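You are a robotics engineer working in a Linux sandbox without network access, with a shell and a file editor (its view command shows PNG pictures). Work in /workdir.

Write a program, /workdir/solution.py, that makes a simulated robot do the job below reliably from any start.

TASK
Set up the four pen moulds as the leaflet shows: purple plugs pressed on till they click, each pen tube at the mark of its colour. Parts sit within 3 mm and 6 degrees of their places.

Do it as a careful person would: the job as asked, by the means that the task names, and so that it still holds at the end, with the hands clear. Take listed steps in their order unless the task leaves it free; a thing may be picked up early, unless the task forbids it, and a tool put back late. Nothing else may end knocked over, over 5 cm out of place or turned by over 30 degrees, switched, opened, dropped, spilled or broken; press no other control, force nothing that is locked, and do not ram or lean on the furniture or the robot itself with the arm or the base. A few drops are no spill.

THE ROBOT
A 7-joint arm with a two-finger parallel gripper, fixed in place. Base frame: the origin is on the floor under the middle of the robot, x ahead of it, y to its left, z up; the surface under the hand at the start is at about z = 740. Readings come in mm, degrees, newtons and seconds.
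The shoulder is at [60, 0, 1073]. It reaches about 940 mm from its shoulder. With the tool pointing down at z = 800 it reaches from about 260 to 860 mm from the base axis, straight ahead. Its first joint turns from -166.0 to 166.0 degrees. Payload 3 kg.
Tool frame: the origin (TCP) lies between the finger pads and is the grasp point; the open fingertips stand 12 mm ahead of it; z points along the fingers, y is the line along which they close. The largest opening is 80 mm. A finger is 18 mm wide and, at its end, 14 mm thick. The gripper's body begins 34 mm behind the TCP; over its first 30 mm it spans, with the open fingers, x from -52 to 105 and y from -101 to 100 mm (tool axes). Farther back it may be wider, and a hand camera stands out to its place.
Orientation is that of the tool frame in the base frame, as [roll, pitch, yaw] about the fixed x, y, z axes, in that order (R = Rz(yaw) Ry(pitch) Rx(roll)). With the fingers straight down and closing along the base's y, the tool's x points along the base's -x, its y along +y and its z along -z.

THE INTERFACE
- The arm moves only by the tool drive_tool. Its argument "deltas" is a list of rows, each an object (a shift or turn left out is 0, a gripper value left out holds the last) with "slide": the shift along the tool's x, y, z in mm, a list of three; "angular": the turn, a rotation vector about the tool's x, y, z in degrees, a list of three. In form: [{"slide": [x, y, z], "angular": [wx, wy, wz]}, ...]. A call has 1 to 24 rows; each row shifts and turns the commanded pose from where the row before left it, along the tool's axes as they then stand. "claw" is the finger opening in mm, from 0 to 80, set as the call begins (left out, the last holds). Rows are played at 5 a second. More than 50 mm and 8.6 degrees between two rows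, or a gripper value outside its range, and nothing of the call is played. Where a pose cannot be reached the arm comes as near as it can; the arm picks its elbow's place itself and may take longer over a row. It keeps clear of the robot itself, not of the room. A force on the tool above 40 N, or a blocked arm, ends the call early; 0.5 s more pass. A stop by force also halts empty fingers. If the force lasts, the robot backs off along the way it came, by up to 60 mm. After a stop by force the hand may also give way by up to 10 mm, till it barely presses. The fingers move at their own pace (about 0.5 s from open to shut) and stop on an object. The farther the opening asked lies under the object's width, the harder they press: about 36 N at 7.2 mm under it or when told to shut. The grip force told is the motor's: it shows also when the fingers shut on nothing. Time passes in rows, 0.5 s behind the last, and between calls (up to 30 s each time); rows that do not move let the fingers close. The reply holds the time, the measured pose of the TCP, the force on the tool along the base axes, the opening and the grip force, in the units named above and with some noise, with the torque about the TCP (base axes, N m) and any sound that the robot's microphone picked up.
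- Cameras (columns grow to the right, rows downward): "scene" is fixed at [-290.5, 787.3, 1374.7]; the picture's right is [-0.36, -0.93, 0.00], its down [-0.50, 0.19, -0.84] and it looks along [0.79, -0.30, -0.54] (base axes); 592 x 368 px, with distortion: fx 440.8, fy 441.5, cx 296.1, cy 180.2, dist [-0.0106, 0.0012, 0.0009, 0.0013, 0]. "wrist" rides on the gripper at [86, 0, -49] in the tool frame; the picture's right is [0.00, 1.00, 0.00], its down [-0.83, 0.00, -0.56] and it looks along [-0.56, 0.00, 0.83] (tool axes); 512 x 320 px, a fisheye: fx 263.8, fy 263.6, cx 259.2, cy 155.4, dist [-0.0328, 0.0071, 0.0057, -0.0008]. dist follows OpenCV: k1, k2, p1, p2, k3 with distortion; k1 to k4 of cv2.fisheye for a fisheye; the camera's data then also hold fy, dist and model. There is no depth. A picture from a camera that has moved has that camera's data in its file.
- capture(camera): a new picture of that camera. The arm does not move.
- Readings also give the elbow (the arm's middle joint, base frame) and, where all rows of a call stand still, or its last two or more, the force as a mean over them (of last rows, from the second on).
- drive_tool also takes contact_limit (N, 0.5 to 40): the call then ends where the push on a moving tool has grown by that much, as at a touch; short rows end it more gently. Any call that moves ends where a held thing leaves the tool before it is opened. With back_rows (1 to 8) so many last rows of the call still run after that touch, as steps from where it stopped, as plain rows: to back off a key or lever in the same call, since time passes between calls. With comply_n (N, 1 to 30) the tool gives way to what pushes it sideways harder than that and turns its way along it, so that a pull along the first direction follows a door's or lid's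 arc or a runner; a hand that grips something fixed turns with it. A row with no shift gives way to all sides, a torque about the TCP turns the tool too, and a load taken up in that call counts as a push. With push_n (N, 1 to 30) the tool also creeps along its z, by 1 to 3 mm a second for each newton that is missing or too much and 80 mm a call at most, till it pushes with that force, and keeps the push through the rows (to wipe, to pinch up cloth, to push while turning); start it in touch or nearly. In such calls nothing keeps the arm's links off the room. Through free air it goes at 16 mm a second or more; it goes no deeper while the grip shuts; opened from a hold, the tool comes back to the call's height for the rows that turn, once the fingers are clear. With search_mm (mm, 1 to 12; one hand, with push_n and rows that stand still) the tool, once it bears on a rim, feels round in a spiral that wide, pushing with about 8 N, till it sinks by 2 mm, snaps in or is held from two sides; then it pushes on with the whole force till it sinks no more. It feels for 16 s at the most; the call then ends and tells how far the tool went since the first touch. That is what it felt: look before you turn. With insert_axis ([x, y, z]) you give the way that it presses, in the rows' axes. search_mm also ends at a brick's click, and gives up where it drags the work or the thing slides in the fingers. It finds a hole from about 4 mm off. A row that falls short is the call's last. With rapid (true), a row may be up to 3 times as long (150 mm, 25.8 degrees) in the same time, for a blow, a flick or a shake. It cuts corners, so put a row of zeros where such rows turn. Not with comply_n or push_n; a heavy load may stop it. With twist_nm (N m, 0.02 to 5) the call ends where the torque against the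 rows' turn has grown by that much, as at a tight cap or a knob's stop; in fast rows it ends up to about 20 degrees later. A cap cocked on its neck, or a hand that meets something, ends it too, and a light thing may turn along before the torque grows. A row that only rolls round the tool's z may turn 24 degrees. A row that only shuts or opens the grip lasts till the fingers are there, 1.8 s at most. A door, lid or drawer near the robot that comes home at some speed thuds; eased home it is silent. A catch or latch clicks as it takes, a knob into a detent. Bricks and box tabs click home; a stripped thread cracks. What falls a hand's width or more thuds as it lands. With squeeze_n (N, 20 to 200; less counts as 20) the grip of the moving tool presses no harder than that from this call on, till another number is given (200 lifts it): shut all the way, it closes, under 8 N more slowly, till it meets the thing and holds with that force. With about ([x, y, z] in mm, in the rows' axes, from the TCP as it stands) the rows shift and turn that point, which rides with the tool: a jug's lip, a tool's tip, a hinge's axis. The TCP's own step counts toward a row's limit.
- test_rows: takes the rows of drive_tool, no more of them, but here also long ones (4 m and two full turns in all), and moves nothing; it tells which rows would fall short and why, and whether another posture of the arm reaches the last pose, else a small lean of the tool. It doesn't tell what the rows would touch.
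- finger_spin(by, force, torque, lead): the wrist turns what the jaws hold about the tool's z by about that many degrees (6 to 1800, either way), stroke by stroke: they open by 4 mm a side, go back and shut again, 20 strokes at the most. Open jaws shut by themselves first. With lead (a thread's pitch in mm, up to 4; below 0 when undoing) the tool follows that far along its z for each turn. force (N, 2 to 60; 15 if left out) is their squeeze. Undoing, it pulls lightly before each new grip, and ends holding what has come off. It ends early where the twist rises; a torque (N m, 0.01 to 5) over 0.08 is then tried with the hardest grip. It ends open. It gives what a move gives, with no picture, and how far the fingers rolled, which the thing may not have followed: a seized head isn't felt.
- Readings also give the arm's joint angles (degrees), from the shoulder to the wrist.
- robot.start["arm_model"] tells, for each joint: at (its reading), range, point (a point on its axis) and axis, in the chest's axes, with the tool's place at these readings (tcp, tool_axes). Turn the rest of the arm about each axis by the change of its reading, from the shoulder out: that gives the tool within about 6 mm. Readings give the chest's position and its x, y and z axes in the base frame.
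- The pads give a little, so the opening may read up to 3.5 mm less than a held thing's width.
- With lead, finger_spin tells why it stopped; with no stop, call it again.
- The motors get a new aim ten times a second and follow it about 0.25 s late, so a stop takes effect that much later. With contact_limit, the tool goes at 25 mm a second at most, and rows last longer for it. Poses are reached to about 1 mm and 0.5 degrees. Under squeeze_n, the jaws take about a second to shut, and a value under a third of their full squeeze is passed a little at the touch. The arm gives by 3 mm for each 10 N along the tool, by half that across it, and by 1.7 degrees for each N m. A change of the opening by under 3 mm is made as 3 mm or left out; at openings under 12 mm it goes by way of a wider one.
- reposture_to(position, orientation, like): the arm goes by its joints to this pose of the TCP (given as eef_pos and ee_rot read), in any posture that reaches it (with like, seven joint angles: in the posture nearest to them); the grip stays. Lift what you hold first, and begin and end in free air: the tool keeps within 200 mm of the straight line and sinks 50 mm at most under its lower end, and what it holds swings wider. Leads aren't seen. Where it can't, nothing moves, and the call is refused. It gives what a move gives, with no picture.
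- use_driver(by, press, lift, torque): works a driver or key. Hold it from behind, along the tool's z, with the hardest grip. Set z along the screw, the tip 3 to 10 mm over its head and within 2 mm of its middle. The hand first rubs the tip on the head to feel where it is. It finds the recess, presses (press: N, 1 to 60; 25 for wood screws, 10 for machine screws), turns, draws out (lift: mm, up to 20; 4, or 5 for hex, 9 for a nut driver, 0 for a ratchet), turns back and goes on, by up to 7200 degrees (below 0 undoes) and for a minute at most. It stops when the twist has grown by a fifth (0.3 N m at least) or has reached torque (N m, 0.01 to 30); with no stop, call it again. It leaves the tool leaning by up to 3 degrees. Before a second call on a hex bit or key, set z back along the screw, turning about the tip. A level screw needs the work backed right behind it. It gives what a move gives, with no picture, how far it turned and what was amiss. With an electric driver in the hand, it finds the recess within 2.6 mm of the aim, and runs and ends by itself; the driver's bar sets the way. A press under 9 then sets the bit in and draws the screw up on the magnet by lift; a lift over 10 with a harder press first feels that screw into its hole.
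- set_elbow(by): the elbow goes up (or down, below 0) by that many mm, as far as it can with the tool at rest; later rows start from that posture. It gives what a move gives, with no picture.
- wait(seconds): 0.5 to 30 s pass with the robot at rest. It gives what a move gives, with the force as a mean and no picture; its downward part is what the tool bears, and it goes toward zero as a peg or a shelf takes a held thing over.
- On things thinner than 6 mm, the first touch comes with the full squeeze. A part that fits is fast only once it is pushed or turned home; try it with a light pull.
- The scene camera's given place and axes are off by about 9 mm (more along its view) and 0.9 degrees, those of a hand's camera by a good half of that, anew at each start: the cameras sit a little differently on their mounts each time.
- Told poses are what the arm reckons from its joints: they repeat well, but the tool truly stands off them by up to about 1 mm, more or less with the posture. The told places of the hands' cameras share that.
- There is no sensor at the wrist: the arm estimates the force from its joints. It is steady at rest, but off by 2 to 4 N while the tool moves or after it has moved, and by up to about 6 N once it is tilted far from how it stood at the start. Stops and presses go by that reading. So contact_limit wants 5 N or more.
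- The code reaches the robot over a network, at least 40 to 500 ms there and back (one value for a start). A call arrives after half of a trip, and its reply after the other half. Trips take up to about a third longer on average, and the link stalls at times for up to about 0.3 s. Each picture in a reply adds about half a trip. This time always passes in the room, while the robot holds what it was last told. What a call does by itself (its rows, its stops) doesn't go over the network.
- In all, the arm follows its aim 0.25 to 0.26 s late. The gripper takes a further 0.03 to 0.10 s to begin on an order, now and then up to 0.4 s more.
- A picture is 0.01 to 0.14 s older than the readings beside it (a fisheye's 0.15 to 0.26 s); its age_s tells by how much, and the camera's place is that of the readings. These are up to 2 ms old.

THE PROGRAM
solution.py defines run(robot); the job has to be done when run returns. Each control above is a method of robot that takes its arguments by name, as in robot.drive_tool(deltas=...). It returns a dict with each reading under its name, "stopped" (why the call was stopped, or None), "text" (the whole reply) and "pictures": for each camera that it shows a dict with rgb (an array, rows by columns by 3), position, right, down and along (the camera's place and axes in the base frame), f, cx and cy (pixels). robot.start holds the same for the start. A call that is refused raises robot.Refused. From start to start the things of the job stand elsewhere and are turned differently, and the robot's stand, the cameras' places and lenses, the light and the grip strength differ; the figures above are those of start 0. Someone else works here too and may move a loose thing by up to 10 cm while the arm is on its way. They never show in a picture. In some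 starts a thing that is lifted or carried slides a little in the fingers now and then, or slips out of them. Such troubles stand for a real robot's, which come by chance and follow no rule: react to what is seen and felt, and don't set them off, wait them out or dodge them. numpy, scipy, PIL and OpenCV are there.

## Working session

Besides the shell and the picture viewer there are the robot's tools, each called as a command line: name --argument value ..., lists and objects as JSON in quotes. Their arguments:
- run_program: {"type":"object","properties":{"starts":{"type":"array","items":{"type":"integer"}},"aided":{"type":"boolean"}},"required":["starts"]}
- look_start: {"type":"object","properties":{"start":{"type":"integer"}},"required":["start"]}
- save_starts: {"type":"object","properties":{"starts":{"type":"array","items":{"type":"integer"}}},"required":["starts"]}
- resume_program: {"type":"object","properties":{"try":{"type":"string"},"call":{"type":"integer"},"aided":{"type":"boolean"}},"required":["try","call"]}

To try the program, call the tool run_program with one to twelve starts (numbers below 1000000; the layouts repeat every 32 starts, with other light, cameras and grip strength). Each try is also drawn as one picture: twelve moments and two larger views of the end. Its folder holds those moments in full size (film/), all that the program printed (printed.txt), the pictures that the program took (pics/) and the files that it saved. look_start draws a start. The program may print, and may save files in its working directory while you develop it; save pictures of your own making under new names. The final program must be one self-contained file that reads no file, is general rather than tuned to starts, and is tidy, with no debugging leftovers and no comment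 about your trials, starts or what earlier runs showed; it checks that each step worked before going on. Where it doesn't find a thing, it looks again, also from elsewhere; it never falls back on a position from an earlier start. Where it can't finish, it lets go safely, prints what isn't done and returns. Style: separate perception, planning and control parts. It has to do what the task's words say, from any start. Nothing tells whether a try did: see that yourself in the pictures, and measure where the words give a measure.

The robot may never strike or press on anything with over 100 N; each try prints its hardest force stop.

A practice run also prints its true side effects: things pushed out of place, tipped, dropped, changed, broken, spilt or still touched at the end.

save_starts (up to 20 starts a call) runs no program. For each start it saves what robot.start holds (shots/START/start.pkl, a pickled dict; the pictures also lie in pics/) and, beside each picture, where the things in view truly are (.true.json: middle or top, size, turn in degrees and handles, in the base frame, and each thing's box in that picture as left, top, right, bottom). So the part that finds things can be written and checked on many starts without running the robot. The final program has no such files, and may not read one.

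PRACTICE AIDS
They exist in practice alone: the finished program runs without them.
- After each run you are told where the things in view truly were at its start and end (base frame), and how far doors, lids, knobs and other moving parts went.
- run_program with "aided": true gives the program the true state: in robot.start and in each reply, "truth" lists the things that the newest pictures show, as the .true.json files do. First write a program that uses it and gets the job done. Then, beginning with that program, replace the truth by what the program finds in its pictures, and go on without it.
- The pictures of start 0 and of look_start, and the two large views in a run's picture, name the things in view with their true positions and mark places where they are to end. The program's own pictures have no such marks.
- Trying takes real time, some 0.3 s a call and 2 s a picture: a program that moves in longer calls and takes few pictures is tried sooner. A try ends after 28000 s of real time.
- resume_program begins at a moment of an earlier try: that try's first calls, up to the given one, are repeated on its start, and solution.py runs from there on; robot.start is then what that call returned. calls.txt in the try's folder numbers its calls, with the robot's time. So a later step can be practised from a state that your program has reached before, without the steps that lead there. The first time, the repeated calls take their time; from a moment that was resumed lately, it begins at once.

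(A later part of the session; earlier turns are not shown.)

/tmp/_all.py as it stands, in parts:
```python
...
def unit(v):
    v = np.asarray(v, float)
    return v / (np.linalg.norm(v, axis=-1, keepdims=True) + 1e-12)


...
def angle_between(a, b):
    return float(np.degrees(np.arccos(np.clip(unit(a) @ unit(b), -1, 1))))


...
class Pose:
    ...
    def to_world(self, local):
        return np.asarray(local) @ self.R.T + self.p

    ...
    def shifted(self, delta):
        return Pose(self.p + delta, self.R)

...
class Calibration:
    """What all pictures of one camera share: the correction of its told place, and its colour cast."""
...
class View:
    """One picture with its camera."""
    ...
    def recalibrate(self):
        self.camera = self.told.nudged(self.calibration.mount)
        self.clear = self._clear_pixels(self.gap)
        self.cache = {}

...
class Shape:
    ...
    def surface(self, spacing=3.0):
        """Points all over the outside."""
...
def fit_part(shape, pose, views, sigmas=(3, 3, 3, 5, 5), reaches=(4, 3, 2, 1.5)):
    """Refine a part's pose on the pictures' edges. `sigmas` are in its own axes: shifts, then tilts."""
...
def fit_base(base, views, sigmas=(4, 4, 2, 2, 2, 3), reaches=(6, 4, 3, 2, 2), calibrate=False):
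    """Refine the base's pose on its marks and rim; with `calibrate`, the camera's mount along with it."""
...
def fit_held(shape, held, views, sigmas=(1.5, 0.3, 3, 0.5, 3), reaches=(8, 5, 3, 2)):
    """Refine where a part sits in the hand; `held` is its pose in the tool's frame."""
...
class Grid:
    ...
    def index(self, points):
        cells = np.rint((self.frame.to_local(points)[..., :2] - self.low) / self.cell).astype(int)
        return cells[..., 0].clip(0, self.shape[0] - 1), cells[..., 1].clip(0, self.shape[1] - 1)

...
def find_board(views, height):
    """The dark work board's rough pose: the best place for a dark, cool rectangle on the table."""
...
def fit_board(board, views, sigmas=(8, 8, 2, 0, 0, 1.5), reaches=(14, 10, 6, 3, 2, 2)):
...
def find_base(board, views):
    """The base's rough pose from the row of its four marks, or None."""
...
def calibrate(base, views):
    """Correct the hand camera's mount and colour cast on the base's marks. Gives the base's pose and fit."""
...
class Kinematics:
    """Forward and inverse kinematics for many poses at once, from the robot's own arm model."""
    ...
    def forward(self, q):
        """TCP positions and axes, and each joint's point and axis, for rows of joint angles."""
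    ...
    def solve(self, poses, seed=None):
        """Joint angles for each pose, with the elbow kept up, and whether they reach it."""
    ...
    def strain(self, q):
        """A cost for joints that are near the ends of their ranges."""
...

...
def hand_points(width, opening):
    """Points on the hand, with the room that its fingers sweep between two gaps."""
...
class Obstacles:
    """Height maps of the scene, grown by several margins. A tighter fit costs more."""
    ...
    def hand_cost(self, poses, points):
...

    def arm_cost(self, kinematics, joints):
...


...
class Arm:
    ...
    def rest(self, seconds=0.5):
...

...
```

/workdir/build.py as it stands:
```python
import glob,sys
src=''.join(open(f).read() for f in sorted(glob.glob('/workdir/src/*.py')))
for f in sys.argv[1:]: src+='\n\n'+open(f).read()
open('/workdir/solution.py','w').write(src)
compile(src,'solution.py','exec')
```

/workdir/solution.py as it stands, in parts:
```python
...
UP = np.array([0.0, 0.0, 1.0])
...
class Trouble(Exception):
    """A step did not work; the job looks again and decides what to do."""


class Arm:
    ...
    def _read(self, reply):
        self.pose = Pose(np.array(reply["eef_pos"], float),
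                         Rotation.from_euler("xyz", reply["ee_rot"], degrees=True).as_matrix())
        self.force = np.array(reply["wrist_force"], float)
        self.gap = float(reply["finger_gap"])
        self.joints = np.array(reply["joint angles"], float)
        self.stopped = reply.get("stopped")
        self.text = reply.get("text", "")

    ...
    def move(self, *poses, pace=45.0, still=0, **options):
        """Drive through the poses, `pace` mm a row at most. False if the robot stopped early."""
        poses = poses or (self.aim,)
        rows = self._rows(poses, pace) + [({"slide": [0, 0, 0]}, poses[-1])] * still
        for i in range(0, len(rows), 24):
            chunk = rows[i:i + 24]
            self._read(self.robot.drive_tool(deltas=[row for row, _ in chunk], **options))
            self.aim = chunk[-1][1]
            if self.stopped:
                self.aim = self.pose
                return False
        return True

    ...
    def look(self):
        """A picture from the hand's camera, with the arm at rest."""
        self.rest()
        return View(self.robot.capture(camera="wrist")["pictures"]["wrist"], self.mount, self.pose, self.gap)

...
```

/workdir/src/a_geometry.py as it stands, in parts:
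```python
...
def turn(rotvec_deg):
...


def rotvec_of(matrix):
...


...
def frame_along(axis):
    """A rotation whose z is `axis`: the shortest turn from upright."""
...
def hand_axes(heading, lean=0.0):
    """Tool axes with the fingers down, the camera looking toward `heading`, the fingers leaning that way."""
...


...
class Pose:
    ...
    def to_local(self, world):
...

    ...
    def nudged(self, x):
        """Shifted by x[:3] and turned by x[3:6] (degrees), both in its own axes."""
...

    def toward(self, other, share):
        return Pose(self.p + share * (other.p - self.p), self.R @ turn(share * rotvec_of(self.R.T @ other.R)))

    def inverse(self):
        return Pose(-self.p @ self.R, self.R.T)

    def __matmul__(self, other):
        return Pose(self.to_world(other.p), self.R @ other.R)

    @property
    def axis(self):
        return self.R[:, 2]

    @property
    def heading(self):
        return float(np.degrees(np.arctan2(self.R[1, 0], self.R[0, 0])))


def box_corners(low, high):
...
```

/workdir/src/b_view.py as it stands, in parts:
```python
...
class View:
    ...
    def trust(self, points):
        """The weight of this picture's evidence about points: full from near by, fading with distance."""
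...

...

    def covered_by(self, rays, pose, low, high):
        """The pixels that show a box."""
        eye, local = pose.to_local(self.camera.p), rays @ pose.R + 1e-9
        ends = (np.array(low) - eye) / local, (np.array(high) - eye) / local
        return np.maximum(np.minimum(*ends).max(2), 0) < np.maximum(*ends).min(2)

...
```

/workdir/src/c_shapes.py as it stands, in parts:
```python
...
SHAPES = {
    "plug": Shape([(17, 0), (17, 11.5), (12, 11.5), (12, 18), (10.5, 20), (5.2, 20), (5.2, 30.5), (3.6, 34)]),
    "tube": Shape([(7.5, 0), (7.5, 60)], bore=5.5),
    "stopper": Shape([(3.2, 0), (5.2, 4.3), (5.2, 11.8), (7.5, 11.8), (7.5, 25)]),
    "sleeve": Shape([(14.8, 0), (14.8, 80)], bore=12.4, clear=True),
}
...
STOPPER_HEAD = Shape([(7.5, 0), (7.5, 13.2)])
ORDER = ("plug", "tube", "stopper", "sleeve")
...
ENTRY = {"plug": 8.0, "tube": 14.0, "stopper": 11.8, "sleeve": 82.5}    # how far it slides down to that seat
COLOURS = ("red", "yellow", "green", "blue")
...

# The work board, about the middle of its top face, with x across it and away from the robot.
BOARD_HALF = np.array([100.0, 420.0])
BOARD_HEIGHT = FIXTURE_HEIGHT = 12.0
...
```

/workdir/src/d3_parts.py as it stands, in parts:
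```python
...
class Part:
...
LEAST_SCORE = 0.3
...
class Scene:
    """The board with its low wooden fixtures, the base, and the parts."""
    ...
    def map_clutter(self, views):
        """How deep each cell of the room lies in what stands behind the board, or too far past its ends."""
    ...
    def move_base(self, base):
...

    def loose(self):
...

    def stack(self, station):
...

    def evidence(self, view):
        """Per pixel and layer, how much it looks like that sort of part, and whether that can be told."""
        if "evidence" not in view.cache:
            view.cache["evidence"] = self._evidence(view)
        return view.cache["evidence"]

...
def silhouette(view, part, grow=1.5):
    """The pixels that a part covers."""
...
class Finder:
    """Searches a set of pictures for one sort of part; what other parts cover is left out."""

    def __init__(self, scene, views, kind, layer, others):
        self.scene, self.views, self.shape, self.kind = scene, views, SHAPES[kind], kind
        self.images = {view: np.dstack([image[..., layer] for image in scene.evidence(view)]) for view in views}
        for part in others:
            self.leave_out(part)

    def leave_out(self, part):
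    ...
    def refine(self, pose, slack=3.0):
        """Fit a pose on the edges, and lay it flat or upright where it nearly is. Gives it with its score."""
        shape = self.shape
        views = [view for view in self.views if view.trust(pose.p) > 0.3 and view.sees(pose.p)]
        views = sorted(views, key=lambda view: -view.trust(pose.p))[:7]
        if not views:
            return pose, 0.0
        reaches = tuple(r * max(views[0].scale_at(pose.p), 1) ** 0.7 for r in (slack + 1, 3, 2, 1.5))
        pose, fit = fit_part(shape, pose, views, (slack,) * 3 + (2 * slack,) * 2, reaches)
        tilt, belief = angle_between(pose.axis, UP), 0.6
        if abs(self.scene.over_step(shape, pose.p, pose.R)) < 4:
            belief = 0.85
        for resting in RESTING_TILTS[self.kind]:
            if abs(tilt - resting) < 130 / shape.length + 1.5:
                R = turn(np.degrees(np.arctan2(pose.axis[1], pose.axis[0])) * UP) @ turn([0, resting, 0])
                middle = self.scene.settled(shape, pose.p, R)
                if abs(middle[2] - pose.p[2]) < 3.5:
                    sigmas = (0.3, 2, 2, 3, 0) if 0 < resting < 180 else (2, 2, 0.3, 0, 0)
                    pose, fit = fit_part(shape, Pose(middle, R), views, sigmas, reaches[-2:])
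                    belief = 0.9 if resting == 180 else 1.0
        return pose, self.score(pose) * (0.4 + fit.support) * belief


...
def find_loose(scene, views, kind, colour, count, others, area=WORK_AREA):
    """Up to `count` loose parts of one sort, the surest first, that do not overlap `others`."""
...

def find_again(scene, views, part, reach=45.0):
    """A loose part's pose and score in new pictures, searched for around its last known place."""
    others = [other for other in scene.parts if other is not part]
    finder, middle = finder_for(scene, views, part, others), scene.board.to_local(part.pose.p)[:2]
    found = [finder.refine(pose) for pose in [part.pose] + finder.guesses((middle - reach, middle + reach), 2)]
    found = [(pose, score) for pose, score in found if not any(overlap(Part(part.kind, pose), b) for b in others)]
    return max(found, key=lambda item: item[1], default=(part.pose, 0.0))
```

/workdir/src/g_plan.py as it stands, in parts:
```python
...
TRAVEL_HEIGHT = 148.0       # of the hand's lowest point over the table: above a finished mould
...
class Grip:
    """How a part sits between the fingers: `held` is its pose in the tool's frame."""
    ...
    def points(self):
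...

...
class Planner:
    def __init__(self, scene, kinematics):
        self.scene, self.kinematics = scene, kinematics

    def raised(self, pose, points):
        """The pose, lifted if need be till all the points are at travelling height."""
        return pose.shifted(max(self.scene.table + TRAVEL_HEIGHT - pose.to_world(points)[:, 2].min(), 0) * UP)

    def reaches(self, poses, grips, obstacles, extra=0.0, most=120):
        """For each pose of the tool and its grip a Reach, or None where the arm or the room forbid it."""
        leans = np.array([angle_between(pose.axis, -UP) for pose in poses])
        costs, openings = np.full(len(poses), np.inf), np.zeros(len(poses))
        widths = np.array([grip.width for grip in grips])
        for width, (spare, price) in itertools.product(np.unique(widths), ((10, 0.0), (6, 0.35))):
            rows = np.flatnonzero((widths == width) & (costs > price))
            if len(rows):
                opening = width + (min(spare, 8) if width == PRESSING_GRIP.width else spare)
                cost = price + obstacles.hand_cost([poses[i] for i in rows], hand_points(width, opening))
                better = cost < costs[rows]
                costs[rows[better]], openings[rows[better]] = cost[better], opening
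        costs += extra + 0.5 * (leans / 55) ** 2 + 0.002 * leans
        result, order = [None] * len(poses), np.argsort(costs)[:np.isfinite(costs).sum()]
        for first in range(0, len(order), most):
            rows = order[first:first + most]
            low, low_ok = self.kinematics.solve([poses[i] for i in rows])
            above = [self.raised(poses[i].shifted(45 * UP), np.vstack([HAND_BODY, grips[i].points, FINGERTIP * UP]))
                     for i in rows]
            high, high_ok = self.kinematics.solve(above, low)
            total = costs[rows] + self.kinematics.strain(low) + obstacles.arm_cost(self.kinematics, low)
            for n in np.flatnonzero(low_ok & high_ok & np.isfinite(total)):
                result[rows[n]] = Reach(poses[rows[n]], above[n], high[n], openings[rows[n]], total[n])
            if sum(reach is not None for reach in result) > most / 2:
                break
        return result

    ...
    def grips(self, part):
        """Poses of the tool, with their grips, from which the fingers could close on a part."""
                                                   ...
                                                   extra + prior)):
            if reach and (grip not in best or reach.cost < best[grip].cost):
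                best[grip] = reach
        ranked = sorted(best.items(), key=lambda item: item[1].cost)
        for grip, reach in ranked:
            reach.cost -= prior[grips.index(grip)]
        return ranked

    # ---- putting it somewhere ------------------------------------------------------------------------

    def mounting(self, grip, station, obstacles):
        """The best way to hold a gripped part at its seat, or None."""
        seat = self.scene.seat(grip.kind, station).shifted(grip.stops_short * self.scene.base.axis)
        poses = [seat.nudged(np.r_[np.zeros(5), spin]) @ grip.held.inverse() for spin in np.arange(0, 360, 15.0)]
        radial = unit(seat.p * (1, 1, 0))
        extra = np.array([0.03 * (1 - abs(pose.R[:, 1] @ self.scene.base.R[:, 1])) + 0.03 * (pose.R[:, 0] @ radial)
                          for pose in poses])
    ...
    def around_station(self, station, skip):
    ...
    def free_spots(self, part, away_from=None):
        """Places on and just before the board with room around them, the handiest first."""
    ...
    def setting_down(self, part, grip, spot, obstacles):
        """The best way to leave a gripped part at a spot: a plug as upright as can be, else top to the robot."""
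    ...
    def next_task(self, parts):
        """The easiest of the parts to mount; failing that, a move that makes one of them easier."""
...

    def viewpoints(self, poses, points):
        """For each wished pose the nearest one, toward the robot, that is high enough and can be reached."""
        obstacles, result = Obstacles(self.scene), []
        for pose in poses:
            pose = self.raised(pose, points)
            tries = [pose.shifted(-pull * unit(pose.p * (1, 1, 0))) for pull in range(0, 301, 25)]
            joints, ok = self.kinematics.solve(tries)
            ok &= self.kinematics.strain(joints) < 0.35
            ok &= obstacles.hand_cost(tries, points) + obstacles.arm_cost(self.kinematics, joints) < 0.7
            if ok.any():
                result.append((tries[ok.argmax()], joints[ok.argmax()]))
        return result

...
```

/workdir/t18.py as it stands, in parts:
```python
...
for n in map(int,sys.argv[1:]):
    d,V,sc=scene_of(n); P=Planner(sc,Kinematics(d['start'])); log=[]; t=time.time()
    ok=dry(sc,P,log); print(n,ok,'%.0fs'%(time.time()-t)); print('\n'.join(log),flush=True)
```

```bash
cd /workdir && python3 - <<'E'
import re
def sub(f,a,b):
    s=open(f).read(); assert s.count(a)==1,(f,a,s.count(a)); open(f,'w').write(s.replace(a,b))
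sub('src/d3_parts.py','''                if abs(middle[2] - pose.p[2]) < 3.5:
                    sigmas = (0.3, 2, 2, 3, 0) if 0 < resting < 180 else (2, 2, 0.3, 0, 0)
                    pose, fit = fit_part(shape, Pose(middle, R), views, sigmas, reaches[-2:])
                    belief = 0.9 if resting == 180 else 1.0
''','''                if -12 < pose.p[2] - middle[2] < 3.5:
                    middle = pose.p + sight * (middle[2] - pose.p[2]) / min(sight[2], -0.5)
                    sigmas = (0.3, 2, 2, 3, 0) if 0 < resting < 180 else (2, 2, 0.3, 0, 0)
                    pose, fit = fit_part(shape, Pose(middle, R), views, sigmas, reaches[-3:])
                    belief = 0.9 if resting == 180 else 1.0
''')
sub('src/d3_parts.py','''        tilt, belief = angle_between(pose.axis, UP), 0.6
''','''        sight = unit(sum(view.trust(pose.p) * unit(pose.p - view.camera.p) for view in views))
        tilt, belief = angle_between(pose.axis, UP), 0.6
''')
sub('src/b_view.py','''    def covered_by(self''','''    def hide(self, mask):
        """Leave pixels out of all that follows."""
        self.clear = self.clear * ~mask
        self.cache = {}

    def covered_by(self''')
sub('src/g_plan.py','''    def __init__(self, scene, kinematics):
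        self.scene, self.kinematics = scene, kinematics

    def raised(self, pose, points):
        """The pose, lifted if need be till all the points are at travelling height."""
        return pose.shifted(max(self.scene.table + TRAVEL_HEIGHT - pose.to_world(points)[:, 2].min(), 0) * UP)
''','''    """Till the scene is known, it plans for an empty room."""

    def __init__(self, kinematics):
        self.kinematics, self.scene = kinematics, None

    def raised(self, pose, points):
        """The pose, lifted if need be till all the points are at travelling height."""
        table = self.scene.table if self.scene else TABLE_HEIGHT
        return pose.shifted(max(table + TRAVEL_HEIGHT - pose.to_world(points)[:, 2].min(), 0) * UP)
''')
s=open('src/g_plan.py').read()
i=s.index('    def viewpoints(')
s=s[:i]+'''    def travel_cost(self):
        """A function that gives the cost of each pose, with its joints, for a hand with these points."""
        if self.scene is None:
            return lambda poses, joints, points: np.zeros(len(poses))
        obstacles = Obstacles(self.scene)
        return lambda poses, joints, points: (obstacles.hand_cost(poses, points)
                                              + obstacles.arm_cost(self.kinematics, joints))

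    def viewpoints(self, poses, points):
        """For each wished pose the nearest one, toward the robot, that is high enough and can be reached."""
        cost_of, result = self.travel_cost(), []
        for pose in poses:
            pose = self.raised(pose, points)
            tries = [pose.shifted(-pull * unit(pose.p * (1, 1, 0))) for pull in range(0, 301, 25)]
            joints, ok = self.kinematics.solve(tries)
            ok &= (self.kinematics.strain(joints) < 0.2) & (cost_of(tries, joints, points) < 0.7)
            if ok.any():
                result.append((tries[ok.argmax()], joints[ok.argmax()]))
        return result

    def route(self, start, goal, points):
        """Poses at travelling height from one set of joint angles to another, clear of the room's things."""
        cost_of, best = self.travel_cost(), None
        middle = (start + goal) / 2
        drawn_in = [np.r_[middle[0], middle[1] - pull, middle[2], min(middle[3] + pull, 150), middle[4:]]
                    for pull in (15, 30, 45)]
        for via in [middle] + drawn_in:
            count = int(np.abs(np.array([via - start, goal - via])).max() / 7) + 1
            joints = np.vstack([np.linspace(start, via, count + 1)[1:], np.linspace(via, goal, count + 1)[1:-1]])
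            poses = [self.raised(Pose(p, R), points) for p, R in zip(*self.kinematics.forward(joints)[:2])]
            cost = np.minimum(cost_of(poses, joints, points), 10).mean()
            if best is None or cost < best[0] - 0.1:
                best = (cost, poses)
            if cost < 0.35:
                break
        return best[1]
'''
open('src/g_plan.py','w').write(s)
sub('src/c_shapes.py','''# The work board, about''','''TABLE_HEIGHT = 740.0

# The work board, about''')
sub('t18.py',"P=Planner(sc,Kinematics(d['start']));","P=Planner(Kinematics(d['start'])); P.scene=sc;")
E
python3 t12.py 2 10 27 19 && python3 t18.py 2 10 27 19
```

```text
2 10s st 1.07 0.69(e3 t91/91) 0.67 0.47(e5 t171/0) sl 0.88 0.78 0.73 0.52
10 10s st 1.18 1.05 0.78 0.66 sl 1.04 0.80 0.66 0.65
27 11s st 0.98 0.81 0.71 0.69 |0.35(e20 t59/0) sl 1.24 0.92 0.92 0.67
19 10s st 0.99 0.89 0.77 0.60 sl 1.21 1.04 0.81 0.57(e3 t0/0)
2 False 10s
  tube tilt 89 at [-27. 450.] r667 -> 1 slant 82 lean 7/82 cost 0.0+0.0+1.3 open 25 0.7s
  stopper tilt 90 at [ 121. -330.] r771 -> 1 slant -75 lean 15/74 cost 0.2+0.1+1.1 open 25 2.1s
  stopper tilt 90 at [-126. -164.] r476 -> 2 slant -67 lean 23/67 cost 0.3+0.6+0.9 open 25 1.3s
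  STUCK stopper[(array([ 152., -219.,    4.]), array([ 0.14, -0.05, -0.99]))]
10 True 16s
  tube tilt 89 at [ 37. 447.] r802 -> None slant -89 lean 0/0 cost 0.0+0.0+0.0 open 25 1.4s
  tube tilt 90 at [-155.  240.] r559 -> 1 slant -52 lean 37/52 cost 0.0+0.3+1.5 open 25 0.9s
  stopper tilt 90 at [-122.  -27.] r606 -> 2 slant -67 lean 23/67 cost 0.2+0.2+1.0 open 25 0.7s
  sleeve tilt 0 at [ -32. -296.] r803 -> None slant 0 lean 0/0 cost 0.0+0.0+0.0 open 39 1.6s
  sleeve tilt 89 at [-162. -207.] r645 -> 2 slant -52 lean 37/52 cost 0.0+0.3+1.0 open 39 1.6s
  sleeve tilt 89 at [ 148. -248.] r938 -> 3 slant -67 lean 25/67 cost 0.0+0.5+0.9 open 39 0.8s
27 True 11s
  tube tilt 89 at [-39. 450.] r664 -> None slant -89 lean 0/0 cost 0.0+0.0+0.0 open 25 1.4s
  tube tilt 90 at [-155.  360.] r525 -> 1 slant -52 lean 37/52 cost 0.0+0.3+1.0 open 25 0.9s
  stopper tilt 90 at [-123.  -92.] r614 -> 1 slant -67 lean 23/67 cost 0.2+0.2+1.0 open 25 1.2s
  stopper tilt 90 at [-124.   46.] r559 -> 2 slant 75 lean 15/75 cost 0.2+0.1+1.3 open 25 0.8s
  stopper tilt 0 at [  97. -316.] r920 -> 3 slant -30 lean 30/30 cost 0.1+1.7+0.2 open 25 0.4s
  sleeve tilt 89 at [-146. -388.] r787 -> 2 slant -45 lean 45/45 cost 0.0+0.4+0.6 open 39 0.6s
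  sleeve tilt 89 at [ 154. -256.] r936 -> 3 slant -67 lean 25/67 cost 0.0+0.5+0.9 open 39 0.8s
19 True 10s
  plug tilt 119 at [-142.  215.] r524 -> None slant 97 lean 22/49 cost 0.1+0.2+1.9 open 44 0.5s
  stopper tilt 90 at [-124. -205.] r633 -> 2 slant -67 lean 23/67 cost 0.2+0.1+0.9 open 25 0.4s
  sleeve tilt 89 at [ -13. -476.] r888 -> None slant 105 lean 19/15 cost 0.0+0.2+0.1 open 39 1.6s
  stopper tilt 90 at [ -30. -440.] r851 -> 3 slant 90 lean 12/89 cost 0.3+0.1+1.5 open 25 0.4s
  sleeve tilt 89 at [-155.  360.] r553 -> 3 slant -52 lean 39/52 cost 0.0+0.4+0.6 open 39 0.6s
```

```bash
cd /workdir && python3 - <<'E'
def sub(f,a,b):
    s=open(f).read(); assert s.count(a)==1,(f,a,s.count(a)); open(f,'w').write(s.replace(a,b))
sub('src/a_geometry.py','''    def inverse(self):''','''    def laid_on(self, other):
        """Moved to the other's place, and turned the shortest way till its z lies along the other's."""
        return Pose(other.p, self.R @ frame_along(other.axis @ self.R))

    def apart(self, other):
        """The distance and the angle to another pose."""
        return np.linalg.norm(other.p - self.p), np.linalg.norm(rotvec_of(self.R.T @ other.R))

    def near(self, other, distance, angle):
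        return bool((np.array(self.apart(other)) < (distance, angle)).all())

    def inverse(self):''')
sub('src/g_plan.py','''            above = [self.raised(poses[i].shifted(45 * UP), np.vstack([HAND_BODY, grips[i].points, FINGERTIP * UP]))
                     for i in rows]''','''            above = [self.raised(poses[i].shifted(30 * UP), grips[i].outline) for i in rows]''')
sub('src/g_plan.py','''    @property
    def points(self):
        return self.held.to_world(SHAPES[self.kind].surface(8.0))
''','''    @functools.cached_property
    def points(self):
        return self.held.to_world(SHAPES[self.kind].surface(8.0))

    @functools.cached_property
    def outline(self):
        """Points on the hand and on the part."""
        return np.vstack([hand_points(self.width, self.width + 10), self.points])

    def with_part_at(self, held):
        """The same grip with the part elsewhere in the hand; the pads keep it between them and square."""
        R = turn([0, np.degrees(np.arctan2(held.axis[0], held.axis[2])), 0])
        return Grip(self.kind, Pose(held.p * (1, 0, 1), R), self.width, self.cost, self.can_mount)

    def tool_for(self, tool, target):
        """The pose of the tool, as like `tool` as can be, that has the held part at the target."""
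        return (tool @ self.held).laid_on(target) @ self.held.inverse()
''')
sub('src/g_plan.py','''    # ---- putting it somewhere ---''','''    def has_room(self, part, pose, grip, opening):
        obstacles = Obstacles(self.scene, pose.p, [part])
        return np.isfinite(obstacles.hand_cost([pose], hand_points(grip.width, opening))[0])

    def just_above(self, part, pose):
        """The pose, lifted till the fingertips are clear of the part's top."""
        top = part.pose.to_world(part.shape.feelers)[:, 2].max()
        tips = pose.to_world(box_corners((-FINGER_HALF, -30, 0), (FINGER_HALF, 30, FINGERTIP)))[:, 2].min()
        return pose.shifted((top + 16 - tips) * UP)

    # ---- putting it somewhere ---''')
sub('src/d3_parts.py','''    def evidence(self, view):''','''    def due(self):
        """The sort of part that the leaflet asks for next; None when all are mounted."""
        done = min(len(self.stack(station)) for station in range(4))
        return ORDER[done] if done < len(ORDER) else None

    def evidence(self, view):''')
sub('src/d3_parts.py','''def find_again(''','''def find_all_loose(scene, views):
    """All parts that are not mounted yet, as far as the pictures show them."""
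    mounted, found = [part for part in scene.parts if part.station is not None], []
    for kind in ORDER:
        for colour in range(4) if kind == "tube" else [None]:
            count = (1 if kind == "tube" else 4) - sum(p.kind == kind and p.colour == colour for p in mounted)
            found += find_loose(scene, views, kind, colour, count, mounted + found) if count else []
    return found


def find_again(''')
E
cat > src/h_arm.py <<'E'


# ======================================================================================================
# Control: the arm
# ======================================================================================================

TOUCH = 6.0     # N: the least push that the arm can tell from its own friction


class Trouble(Exception):
    """A step did not work; the job looks again and decides what to do."""


class Arm:
    """Drives the tool to poses in the base frame and keeps the latest readings."""

    def __init__(self, robot, planner):
        self.robot, self.planner, self.calibration = robot, planner, Calibration()
        self.grip, self.clicks = None, 0
        self._read(robot.start)
        self.aim = self.pose
        self.camera = self.pose.inverse() @ View(robot.start["pictures"]["wrist"], self.calibration).told

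    def _read(self, reply):
        self.pose = Pose(np.array(reply["eef_pos"], float),
                         Rotation.from_euler("xyz", reply["ee_rot"], degrees=True).as_matrix())
        self.force = np.array(reply["wrist_force"], float)
        self.gap = float(reply["finger_gap"])
        self.joints = np.array(reply["joint angles"], float)
        self.stopped = reply.get("stopped")
        self.clicks += any(line.startswith("heard") and ("snap" in line or "click" in line)
                           for line in reply["text"].splitlines())
        if self.grip and self.gap < min(self.grip.width - 5, 7):
            self.grip, self.aim = None, self.pose
            raise Trouble("the part has slipped out of the fingers")

    @property
    def outline(self):
        return self.grip.outline if self.grip else hand_points(0.0, 80.0)

    def _rows(self, poses, pace):
        rows, last = [], self.aim
        for pose in poses:
            count = int(max(np.array(last.apart(pose)) / (pace, 8.0))) + 1
            stops = [last.toward(pose, i / count) for i in range(count + 1)]
            rows += [({"slide": a.to_local(b.p).tolist(), "angular": rotvec_of(a.R.T @ b.R).tolist()}, b)
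                     for a, b in zip(stops, stops[1:])]
            last = pose
        return rows

    def move(self, *poses, pace=45.0, still=0, **options):
        """Drive through the poses, `pace` mm a row at most. False if the robot stopped early."""
        poses = poses or (self.aim,)
        rows = self._rows(poses, pace) + [({"slide": [0, 0, 0]}, poses[-1])] * still
        for i in range(0, len(rows), 24):
            chunk = rows[i:i + 24]
            self._read(self.robot.drive_tool(deltas=[row for row, _ in chunk], **options))
            self.aim = self.pose if self.stopped else chunk[-1][1]
            if self.stopped:
                return False
        return True

    def feel(self, goal, pace=2.0):
        """Creep toward a pose till something is touched. True if it got there."""
        return self.move(goal, pace=pace, contact_limit=TOUCH)

    def lower(self, goal):
        """Go to a pose near things, where nothing should be in the way."""
        if not self.move(goal, pace=10.0, contact_limit=1.5 * TOUCH):
            raise Trouble("the hand was stopped on its way down")

    def settle(self, goal, tolerance=0.6):
        """Go the last bit to a pose in free air, making up for the joints' friction."""
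        self.lower(goal)
        for _ in range(3):
            if self.pose.near(goal, tolerance, 0.7):
                return
            self.aim = self.pose
            self.move(goal, pace=5.0, still=1)
        if not self.pose.near(goal, 3.0, 2.0):
            raise Trouble("the arm does not reach")

    def rise(self):
        """Go straight up to travelling height."""
        if not self.pose.near(self.aim, 3.0, 2.0):
            self.aim = self.pose
        top = self.planner.raised(self.aim, self.outline)
        height = top.p[2] - self.aim.p[2]
        if height > 2:
            self.move(*(self.aim.shifted(min(z, height) * UP) for z in (4, 10, 20, 35, height)), pace=25.0)

    def travel(self, goal, joints, **options):
        """Go up and across to a pose at travelling height, in about that posture."""
        self.rise()
        self.move(*self.planner.route(self.joints, joints, self.outline), goal, **options)
        if not self.pose.near(goal, 4.0, 3.0):
            self._reposture(goal, joints)
        if not self.pose.near(goal, 1.5, 1.0):
            self.aim = self.pose
            self.move(goal)

    def _reposture(self, goal, joints):
        self.aim = self.pose
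        self.move(self.planner.raised(self.aim, self.outline).shifted(60 * UP))
        try:
            self._read(self.robot.reposture_to(
                position=(goal.p + 60 * UP).tolist(), like=joints.tolist(),
                orientation=Rotation.from_matrix(goal.R).as_euler("xyz", degrees=True).tolist()))
        except self.robot.Refused as refusal:
            raise Trouble("the arm finds no way there") from refusal
        self.aim = self.pose
        if not self.move(goal):
            raise Trouble("the arm does not reach")

    def close_on(self, grip):
        """Shut the fingers. True if they hold something of the grip's width."""
        self.move(claw=0, still=3)
        self.grip = grip if -4.0 < self.gap - grip.width < 2.0 else None
        return self.grip is not None

    def open_to(self, opening):
        self.grip = None
        self.move(claw=float(opening), still=2)

    def looking_at(self, point, heading, lean, distance):
        """The pose of the tool from which the hand's camera has a point in the middle of its picture."""
        R = hand_axes(heading, lean)
        return Pose(point - R @ (self.camera.p + distance * self.camera.axis), R)

    def look(self):
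        """A picture from the hand's camera, with the arm at rest."""
        self._read(self.robot.wait(seconds=0.5))
        return View(self.robot.capture(camera="wrist")["pictures"]["wrist"], self.calibration, self.pose, self.gap)
E
cat > src/i_look.py <<'E'


# ======================================================================================================
# Control: looking about
# ======================================================================================================

# Poses of the tool over the board: x, y, z, heading and lean.
NEAR_ROW = [(-150, y, 220, 0, -15) for y in (400, 200, 0, -200, -400)]
FAR_ROW = [(60, -370, 225, 0, -12), (20, -280, 210, -80, 0), (60, -160, 225, 0, -12), (60, 60, 225, 0, -12),
           (60, 300, 225, 0, -12), (0, 320, 210, 80, 0)]
SIDE_ROWS = [(-110, y, 210, heading, 0) for heading, ys in ((60, (380, 140, -100, -340)), (-60, (-380, -140, 100, 340)))
             for y in ys]

# Views of a point: heading from the robot's bearing to it, lean and the camera's distance.
ALL_ROUND = [(110, 0, 220), (90, -25, 220), (50, 10, 230), (0, -25, 210), (0, 15, 250), (-50, 10, 230),
             (-80, -25, 220), (-90, 0, 220)]
THREE_SIDES = [(55, 0, 230), (0, -15, 230), (-55, 0, 230)]
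TWO_SIDES = [(35, 10, 200), (-35, 10, 200)]
BASE_SUPPORT = 0.45


class Lookout:
    """Carries the hand's camera about and keeps the scene up to date."""

    def __init__(self, arm, planner):
        self.arm, self.planner = arm, planner

    @property
    def scene(self):
        return self.planner.scene

    def tour(self, poses, **options):
        """A picture from each pose, beginning at the nearer end."""
        stops = self.planner.viewpoints(poses, self.arm.outline)
        if stops and np.abs(stops[-1][1] - self.arm.joints).sum() < np.abs(stops[0][1] - self.arm.joints).sum():
            stops.reverse()
        views = []
        for pose, joints in stops:
            try:
                self.arm.travel(pose, joints, **options)
            except Trouble:
                continue
            views.append(self.arm.look())
        if not views:
            raise Trouble("there is nowhere to look from")
        return views

    def sweep(self, board, stops):
        return self.tour([Pose(board.to_world(stop[:3]), hand_axes(board.heading + stop[3], stop[4]))
                          for stop in stops], claw=80)

    def circle(self, point, angles, **options):
        bearing = np.degrees(np.arctan2(point[1], point[0]))
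        return self.tour([self.arm.looking_at(point, bearing + heading, lean, distance)
                          for heading, lean, distance in angles], **options)

    def find_scene(self):
        """Find the board, the base and the parts, and calibrate the hand's camera on the way."""
        height = TABLE_HEIGHT + BOARD_HEIGHT
        board = find_board([View(self.arm.robot.capture(camera="scene")["pictures"]["scene"], Calibration())], height)
        views = self.sweep(board, NEAR_ROW)
        views += self.sweep(find_board(views, height), FAR_ROW)
        board = find_board(views, height)
        base = find_base(board, views)
        if base is None:
            raise Trouble("the base is not to be seen")
        base, fit = calibrate(base, self.circle(base.p, ALL_ROUND))
        if fit.support < BASE_SUPPORT:
            self.arm.calibration = Calibration()
            raise Trouble("the base is not seen clearly")
        for view in views:
            view.recalibrate()
        self.planner.scene = Scene(fit_board(board, views)[0], base, views)
        self._take_stock(views)

    def survey(self, stops):
        """Look over the whole work place again."""
        views = self.sweep(self.scene.board, stops)
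        self.scene.board = fit_board(self.scene.board, views, (3, 3, 0, 0, 0, 0.5), (6, 3, 2))[0]
        self.check_base(views)
        self._take_stock(views)

    def _take_stock(self, views):
        scene = self.scene
        scene.parts = [part for part in scene.parts if part.station is not None] + find_all_loose(scene, views)
        scene.map_clutter(views)

    def check_base(self, views):
        """Follow the base where it has rocked or shifted; search for it where it is gone."""
        scene = self.scene
        base, fit = fit_base(scene.base, views, (2, 2, 1, 1, 1, 1), (5, 3, 2, 2))
        if fit.support < BASE_SUPPORT:
            views = self.circle(scene.base.p, THREE_SIDES)
            base = find_base(scene.board, views)
            if base is not None:
                base, fit = fit_base(base, self.circle(base.p, THREE_SIDES), (6, 6, 3, 3, 3, 3), (12, 8, 5, 3, 2, 2))
        if fit.support < BASE_SUPPORT:
            raise Trouble("the base is not to be seen")
        scene.move_base(base)

    def locate(self, part):
        """Look for a loose part around its last place, from several sides. True if it is found."""
        scene = self.scene
        views = self.circle(np.r_[part.pose.p[:2], scene.board.p[2]], THREE_SIDES, claw=80)
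        pose, score = find_again(scene, views, part, 130.0)
        if score > LEAST_SCORE:
            part.pose, part.score = pose, score
        return score > LEAST_SCORE

    def inspect(self, kind, station):
        """How far above its seat the part at a station stands; None if there is none."""
        views = self.circle(self.scene.seat(kind, station).p, TWO_SIDES)
        self.check_base(views)
        return height_over_seat(self.scene, views, kind, station)
E
cat > src/j_hand.py <<'E'


# ======================================================================================================
# Control: taking, mounting and setting down
# ======================================================================================================

PECKS = [(0, 0), (2, 0), (-2, 0), (0, 2), (0, -2), (4, 0), (-4, 0), (3, 3), (-3, -3), (3, -3), (-3, 3)]
ENGAGED = {"plug": 5.0, "tube": 8.0, "stopper": 6.0, "sleeve": 5.0}     # this near its seat a part is past all rims
MOST_PRESS = 33.0


class Hand:
    """Carries out the planner's tasks, checking each step by eye and by touch."""

    def __init__(self, arm, planner, lookout):
        self.arm, self.planner, self.lookout = arm, planner, lookout

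    @property
    def scene(self):
        return self.planner.scene

    def take(self, task):
        """Grip the task's part and lift it. False if a close look shows that another plan is needed."""
        arm, part, pick, grip = self.arm, task.part, task.pick, task.grip
        arm.travel(pick.above, pick.joints, claw=float(pick.opening))
        views = [arm.look()]
        near = self.planner.just_above(part, pick.pose)
        arm.lower(near)
        views.append(arm.look())
        seen, score = find_again(self.scene, views, part, 20.0)
        if score < LEAST_SCORE:
            raise Trouble(f"the {part} is not where it was")
        part.pose, part.score = seen, score
        if part.shape.bore and seen.axis @ (pick.pose @ grip.held).axis < 0:
            seen = seen.nudged(np.array([0, 0, 0, 180, 0, 0]))
        goal = grip.tool_for(pick.pose, seen)
        if not goal.near(pick.pose, 10, 12) or not self.planner.has_room(part, goal, grip, pick.opening):
            return False
        arm.settle(self.planner.just_above(part, goal))
        arm.feel(goal, pace=3.0)
        if not arm.pose.near(goal, 3.0, 2.0):
            raise Trouble(f"the fingers do not get round the {part}")
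        if not arm.close_on(grip.with_part_at(arm.pose.inverse() @ goal @ grip.held)):
            arm.open_to(pick.opening)
            raise Trouble(f"the fingers have missed the {part}")
        arm.rise()
        self.check_hold(arm.look())
        return True

    def check_hold(self, view):
        """Follow a part that has slid in the fingers, and leave it out of the picture."""
        grip = self.arm.grip
        shape = SHAPES[grip.kind]
        held, fit = fit_held(shape, grip.held, [view])
        if not held.near(grip.held, 1.8, 3.0):
            self.arm.grip = grip = grip.with_part_at(held)
        view.hide(silhouette(view, Part(grip.kind, view.tool @ grip.held), 2.0))

    def mount(self, part, station):
        """Put the held part on its seat, let go and see that it is there."""
        arm, scene = self.arm, self.scene
        place = self.planner.mounting(arm.grip, station, self.planner.around_station(station, [part]))
        if place is None:
            raise Trouble(f"the {part} cannot be mounted as it is held")
        arm.travel(place.above, place.joints)
        goal = self._line_up(part.kind, station, place.pose)
        self._insert(part.kind, goal)
        arm.open_to(place.opening)
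        arm.rise()
        part.pose = scene.seat(part.kind, station)
        height = self.lookout.inspect(part.kind, station)
        if height is None:
            raise Trouble(f"the {part} has not stayed at its place")
        part.station, part.pose = station, scene.seat(part.kind, station)

    def _line_up(self, kind, station, goal):
        """Come down till the held part is just over its place. Gives the tool's pose with the part seated."""
        arm, scene = self.arm, self.scene
        for step in range(5):
            view = arm.look()
            self.check_hold(view)
            seat = seat_seen(scene, view, kind, station)
            if seat is None:
                raise Trouble("the base is not where it was")
            last, goal = goal, arm.grip.tool_for(goal, seat.shifted(arm.grip.stops_short * seat.axis))
            if step and goal.near(last, 1.5, 1.5):
                return goal
            arm.lower(goal.shifted((ENTRY[kind] - arm.grip.stops_short + 9) * seat.axis))
        raise Trouble(f"the {kind} does not keep still over its place")

    def _insert(self, kind, goal):
        """Lower the part to its seat, trying round about where it meets a rim."""
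        arm, axis = self.arm, self.scene.base.axis
        sideways = goal.R[:, 1]
        clear = ENTRY[kind] - arm.grip.stops_short + 3
        for along, across in PECKS:
            target = goal.shifted(along * np.cross(sideways, axis) + across * sideways)
            arm.settle(target.shifted(clear * axis))
            clicks = arm.clicks
            arm.feel(target.shifted(-1.0 * axis))
            left = (arm.pose.p - goal.p) @ axis
            if left + arm.grip.stops_short * (left > 1.5) < ENGAGED[kind] and (kind != "plug" or self._press(axis, clicks)):
                arm.aim, eased = arm.aim, arm.pose
                arm.move(eased, pace=5.0)
                return
            clear = min(clear, left + 4) if kind != "plug" else clear
            arm.move(target.shifted(clear * axis), pace=5.0)
        raise Trouble(f"the {kind} does not go on")

    def _press(self, axis, clicks):
        """Press on in small steps till a click is heard; the base may rock down meanwhile."""
        arm = self.arm
        for _ in range(14):
            if arm.clicks > clicks or arm.force @ axis > MOST_PRESS:
                break
            if not arm.move(arm.aim.shifted(-2.5 * axis), still=2):
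                break
        return arm.clicks > clicks

    def set_down(self, part, place=None):
        """Leave the held part at the planned place, or at any free one."""
        arm, planner = self.arm, self.planner
        for spot in [] if place else planner.free_spots(part)[:8]:
            place = place or planner.setting_down(part, arm.grip, spot, Obstacles(self.scene, spot, [part]))
        if place is None:
            raise Trouble(f"there is nowhere to leave the {part}")
        arm.travel(place.above, place.joints)
        arm.move(place.pose.shifted(15 * UP), pace=10.0, contact_limit=TOUCH)
        if not arm.stopped:
            arm.feel(place.pose)
        arm.move(arm.pose)
        part.pose, part.moves = arm.pose @ arm.grip.held, part.moves + 1
        arm.open_to(place.opening)
        arm.rise()
E
cat > src/k_job.py <<'E'


# ======================================================================================================
# The job
# ======================================================================================================

MOST_STEPS = 70
MOST_SETBACKS = 8       # in a row, with nothing mounted in between


class Job:
    def __init__(self, robot):
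        self.planner = Planner(Kinematics(robot.start))
        self.arm = Arm(robot, self.planner)
        self.lookout = Lookout(self.arm, self.planner)
        self.hand = Hand(self.arm, self.planner, self.lookout)
        self.part, self.surveys = None, 0

    @property
    def scene(self):
        return self.planner.scene

    def work(self):
        setbacks = 0
        for _ in range(MOST_STEPS):
            try:
                if self.scene is None:
                    self.lookout.find_scene()
                elif self.part:
                    self.recover()
                elif self.scene.due():
                    setbacks *= not self.step()
                else:
                    return
            except Trouble as trouble:
                print(f"Setback: {trouble}.")
                setbacks += 1
                if setbacks > MOST_SETBACKS:
                    return

    def step(self):
        """Mount one part of the sort that is due, or prepare for that. True if a part was mounted."""
        kind = self.scene.due()
        parts = [part for part in self.scene.loose() if part.kind == kind]
        task = self.planner.next_task(parts)
        if task is None:
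            if not parts or not all([self.lookout.locate(part) for part in parts]):
                self.survey()
            raise Trouble(f"no {kind} could be taken")
        self.part = task.part
        if not self.hand.take(task):
            self.part = None
        elif task.station is None:
            self.hand.set_down(task.part, task.place)
        else:
            self.hand.mount(task.part, task.station)
            self.part = None
            return True
        return False

    def recover(self):
        """Put down what is held, and find out where the part last handled has got to."""
        self.arm.rise()
        if self.arm.grip:
            self.hand.set_down(self.part)
        part, self.part = self.part, None
        if not self.lookout.locate(part):
            self.survey()

    def survey(self):
        self.lookout.survey(NEAR_ROW + FAR_ROW + SIDE_ROWS * (self.surveys % 2))
        self.surveys += 1

    def finish(self):
        """Let go, take the hand clear and tell what is left undone."""
        self.arm.rise()
        left = [f"{COLOURS[station]} mould: {kind}" for kind in ORDER for station in range(4)
                if self.scene is None or kind not in self.scene.stack(station)]
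        print("Not done: " + "; ".join(left) if left else "All four moulds are set up.")


def run(robot):
    job = Job(robot)
    job.work()
    job.finish()
E
cat > src/d4_seat.py <<'E'


# ======================================================================================================
# Perception: the moulds
# ======================================================================================================

def showing(scene, kind, station):
    """The shape and pose of what shows of a mounted part."""
    seat = scene.seat(kind, station)
    if kind != "stopper":
        return SHAPES[kind], seat
    return STOPPER_HEAD, seat.shifted((SHAPES[kind].half - STOPPER_HEAD.half) * seat.axis)


def seat_seen(scene, view, kind, station):
    """Where a part belongs, by one picture from the hand that brings it; None if the base is not there."""
    base, fit = fit_base(scene.base, [view], (1, 1, 0.3, 0.1, 0.1, 0.3), (5, 3, 2))
    if fit.count > 40 and fit.support < 0.3:
        return None
    seat = base @ scene.base.inverse() @ scene.seat(kind, station)
    return seat


def height_over_seat(scene, views, kind, station):
    """How far above its seat the part at a station stands; None if there is none."""
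    shape, seat = showing(scene, kind, station)
    fits = [fit_part(shape, seat.shifted(height * seat.axis), views, (0.7, 0.7, 2, 0.7, 0.7), (3, 2, 1.5))
            for height in (0, 4, 8)]
    pose, fit = max(fits, key=lambda item: item[1].support)
    return (pose.p - seat.p) @ seat.axis if fit.support > 0.35 else None
E
cat > dbg.py <<'E'
import pickle, time, traceback
_L=open('log.txt','w'); _V=[]; _S={}
np.set_printoptions(precision=1,suppress=True,linewidth=200)
def note(*a):
    print('%5.0f'%_S.get('t',0),'c%d'%_S.get('calls',0),*a,file=_L,flush=True)
def _wrap(owner,name,after=None,before=None):
    f=getattr(owner,name) if owner else globals()[name]
    def g(*a,**k):
        if before: before(*a,**k)
        r=f(*a,**k)
        if after: after(r,*a,**k)
        return r
    if owner: setattr(owner,name,g)
    else: globals()[name]=g
class _Rob:
    def __init__(s,r): s.r=r; s.start=r.start; s.Refused=r.Refused
    def __getattr__(s,n):
        def f(**k):
            _S['calls']=_S.get('calls',0)+1
            x=getattr(s.r,n)(**k); _S['t']=x.get('time_s',_S.get('t',0))
            if n=='capture': _S['pic']=x['pictures']; _S['truth']=x.get('truth')
            if n=='reposture_to': note('REPOSTURE')
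            if x.get('stopped'): note('   stopped:',x['stopped'][:150],x.get('wrist_force'),x.get('finger_gap'))
            for l in x['text'].splitlines():
                if l.startswith('heard'): note('   ',l,x.get('wrist_force'))
            return x
        return f
NAME={'plug':'foot plug','tube':'pen tube','stopper':'top stopper','sleeve':'clear sleeve'}
def _true(kind,p):
    T=[t for t in _S.get('truth') or [] if t['name']==NAME[kind]]
    if not T: return ''
    t=min(T,key=lambda t:np.linalg.norm(t['centre']-p)); return 'err %s tilt %s'%(p-t['centre'],t['tilt'])
def _snap(sc): return sc and dict(board=(sc.board.p,sc.board.R),base=(sc.base.p,sc.base.R),parts=[(p.kind,p.colour,p.station,p.pose.p,p.pose.R) for p in sc.parts],blocks=np.packbits(sc.blocks),fixtures=np.packbits(sc.fixtures))
def _look(v,arm):
    pic=dict(_S['pic']['wrist']); v.n=len(_V); g=arm.grip
    _V.append(dict(name=traceback.extract_stack()[-3].name,pic=pic,p=arm.pose.p,R=arm.pose.R,gap=arm.gap,q=arm.joints,truth=_S['truth'],grip=g and (g.kind,g.held.p,g.held.R,g.width),scene=_snap(arm.planner.scene),call=_S['calls']))
_wrap(Arm,'look',_look)
def _trav(r,arm,goal,j,**k):
    d=np.abs(arm.joints-j).max()
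    if d>20: note('   posture',j.round(),arm.joints.round())
_wrap(Arm,'travel',_trav)
_wrap(Arm,'settle',lambda r,arm,g,*a:note('   settle',arm.pose.p-g.p,'aim',arm.aim.p-g.p))
_wrap(Arm,'feel',lambda r,arm,g,**k:note('   feel',arm.pose.p-g.p,'F',arm.force,'ang %.1f'%arm.pose.apart(g)[1]))
_wrap(Arm,'close_on',lambda r,arm,g:note('   gap',arm.gap))
_lean=lambda r:angle_between(r.pose.axis,-UP)
_wrap(Planner,'next_task',lambda T,P,parts:note('TASK',T and '%s tilt %d at %s r%d -> %s slant %d lean %d/%d cost %.1f+%.1f+%.1f open %d'%(T.part,T.part.tilt,P.scene.board.to_local(T.part.pose.p)[:2].round(),np.hypot(*T.part.pose.p[:2]),T.station,T.grip.slant,_lean(T.pick),_lean(T.place),T.grip.cost,T.pick.cost,T.place.cost,T.pick.opening)))
_wrap(None,'find_again',lambda r,sc,V,part,*a:note('   again v%d'%V[-1].n,part,'%.2f'%r[1],r[0].p-part.pose.p,'tilt %.0f'%angle_between(r[0].axis,UP),_true(part.kind,r[0].p)))
_wrap(None,'fit_held',lambda r,S,h,V,*a,**k:note('   held v%d'%V[0].n,r[0].p-h.p,'turn',rotvec_of(h.R.T@r[0].R),'%.2f'%r[1].support,'gap',V[0].gap))
_wrap(None,'fit_base',lambda r,B,V,*a,**k:note('   base v%d'%V[-1].n,r[1].x[:6],'%.2f'%r[1].support,r[1].count))
_wrap(None,'height_over_seat',lambda r,sc,V,k,s:note('   height v%d'%V[-1].n,k,s,r if r is None else round(r,1),[round(fit_part(showing(sc,k,j)[0],showing(sc,k,j)[1],V,(0.7,0.7,2,0.7,0.7),(3,2,1.5))[1].support,2) for j in range(4)]))
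_wrap(None,'find_all_loose',lambda r,sc,V:note('STOCK v%d'%V[-1].n,' '.join('%s%.2f'%(p.kind[:2],p.score) for p in r)))
_ti=Trouble.__init__
def _tinit(s,m): note('TROUBLE',m); _ti(s,m)
Trouble.__init__=_tinit
_run=run
def run(robot):
    t=time.time(); _J=[]
    _wrap(Job,'work',before=lambda j:_J.append(j))
    try: _run(_Rob(robot))
    except Exception: note(traceback.format_exc()); print(traceback.format_exc()[-600:])
    finally:
        c=_J[0].arm.calibration
        pickle.dump(dict(views=_V,start=robot.start,cal=(c.mount,c.white)),open('data.pkl','wb'))
        print('real %.0fs cpu %.0fs sim %.0fs calls %d pics %d'%(time.time()-t,time.process_time(),_S.get('t',0),_S['calls'],len(_V)))
E
python3 build.py dbg.py; df -h /workdir | tail -1
```

```text
/dev/vda        252G  1.8G   80G   3% /
```

run_program --starts '[25]' --aided true

```text
start 25: the program ran to its end; ended at 1122 s after 715 calls; force stops 0; side effects: none; picture: runs/012_start25/film.png
truly, at the start (base frame, mm): pen mould base middle [655.0, 80.0, 766.0], turned 3.0 degrees; pen tube middle [747.0, 362.0, 782.0], turned -69.0 degrees; top stopper middle [808.0, -224.0, 764.0], turned 144.0 degrees; clear sleeve middle [628.0, -363.0, 792.0], turned 140.0 degrees; pen tube middle [711.0, 367.0, 782.0], turned 123.0 degrees; top stopper middle [683.0, -2.0, 764.0], turned -78.0 degrees; clear sleeve middle [617.0, -205.0, 792.0], turned -26.0 degrees; pen tube middle [761.0, 325.0, 782.0], turned -114.0 degrees; top stopper middle [779.0, -82.0, 764.0], turned -70.0 degrees; clear sleeve middle [692.0, -316.0, 792.0], turned -117.0 degrees; pen tube middle [683.0, 324.0, 782.0], turned -88.0 degrees; top stopper middle [742.0, -2.0, 764.0], turned 19.0 degrees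; clear sleeve middle [644.0, -142.0, 792.0], turned 48.0 degrees; foot plug middle [597.0, 295.0, 769.0], turned -70.0 degrees; foot plug middle [645.0, 227.0, 769.0], turned -59.0 degrees; foot plug middle [745.0, 252.0, 769.0], turned 50.0 degrees
truly, at the end (base frame, mm): pen mould base middle [656.0, 80.0, 766.0], turned 3.0 degrees; pen tube middle [562.0, 84.0, 822.0], turned -71.0 degrees; top stopper middle [748.0, 92.0, 855.0], turned 143.0 degrees; clear sleeve middle [686.0, 89.0, 824.0], turned 140.0 degrees; pen tube middle [624.0, 86.0, 822.0], turned 123.0 degrees; top stopper middle [562.0, 84.0, 853.0], turned -154.0 degrees; clear sleeve middle [561.0, 84.0, 823.0], turned -25.0 degrees; pen tube middle [686.0, 89.0, 823.0], turned 170.0 degrees; top stopper middle [686.0, 89.0, 855.0], turned -70.0 degrees; clear sleeve middle [748.0, 92.0, 825.0], turned -116.0 degrees; pen tube middle [748.0, 91.0, 824.0], turned -103.0 degrees; top stopper middle [623.0, 86.0, 854.0], turned -42.0 degrees; clear sleeve middle [623.0, 86.0, 823.0], turned 49.0 degrees; foot plug middle [748.0, 92.0, 791.0], turned -102.0 degrees; foot plug middle [562.0, 84.0, 789.0], turned -74.0 degrees; foot plug middle [686.0, 89.0, 790.0], turned -25.0 degrees
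Setback: the plug does not go on.
All four moulds are set up.
real 487s cpu 44s sim 1121s calls 715 pics 139
```

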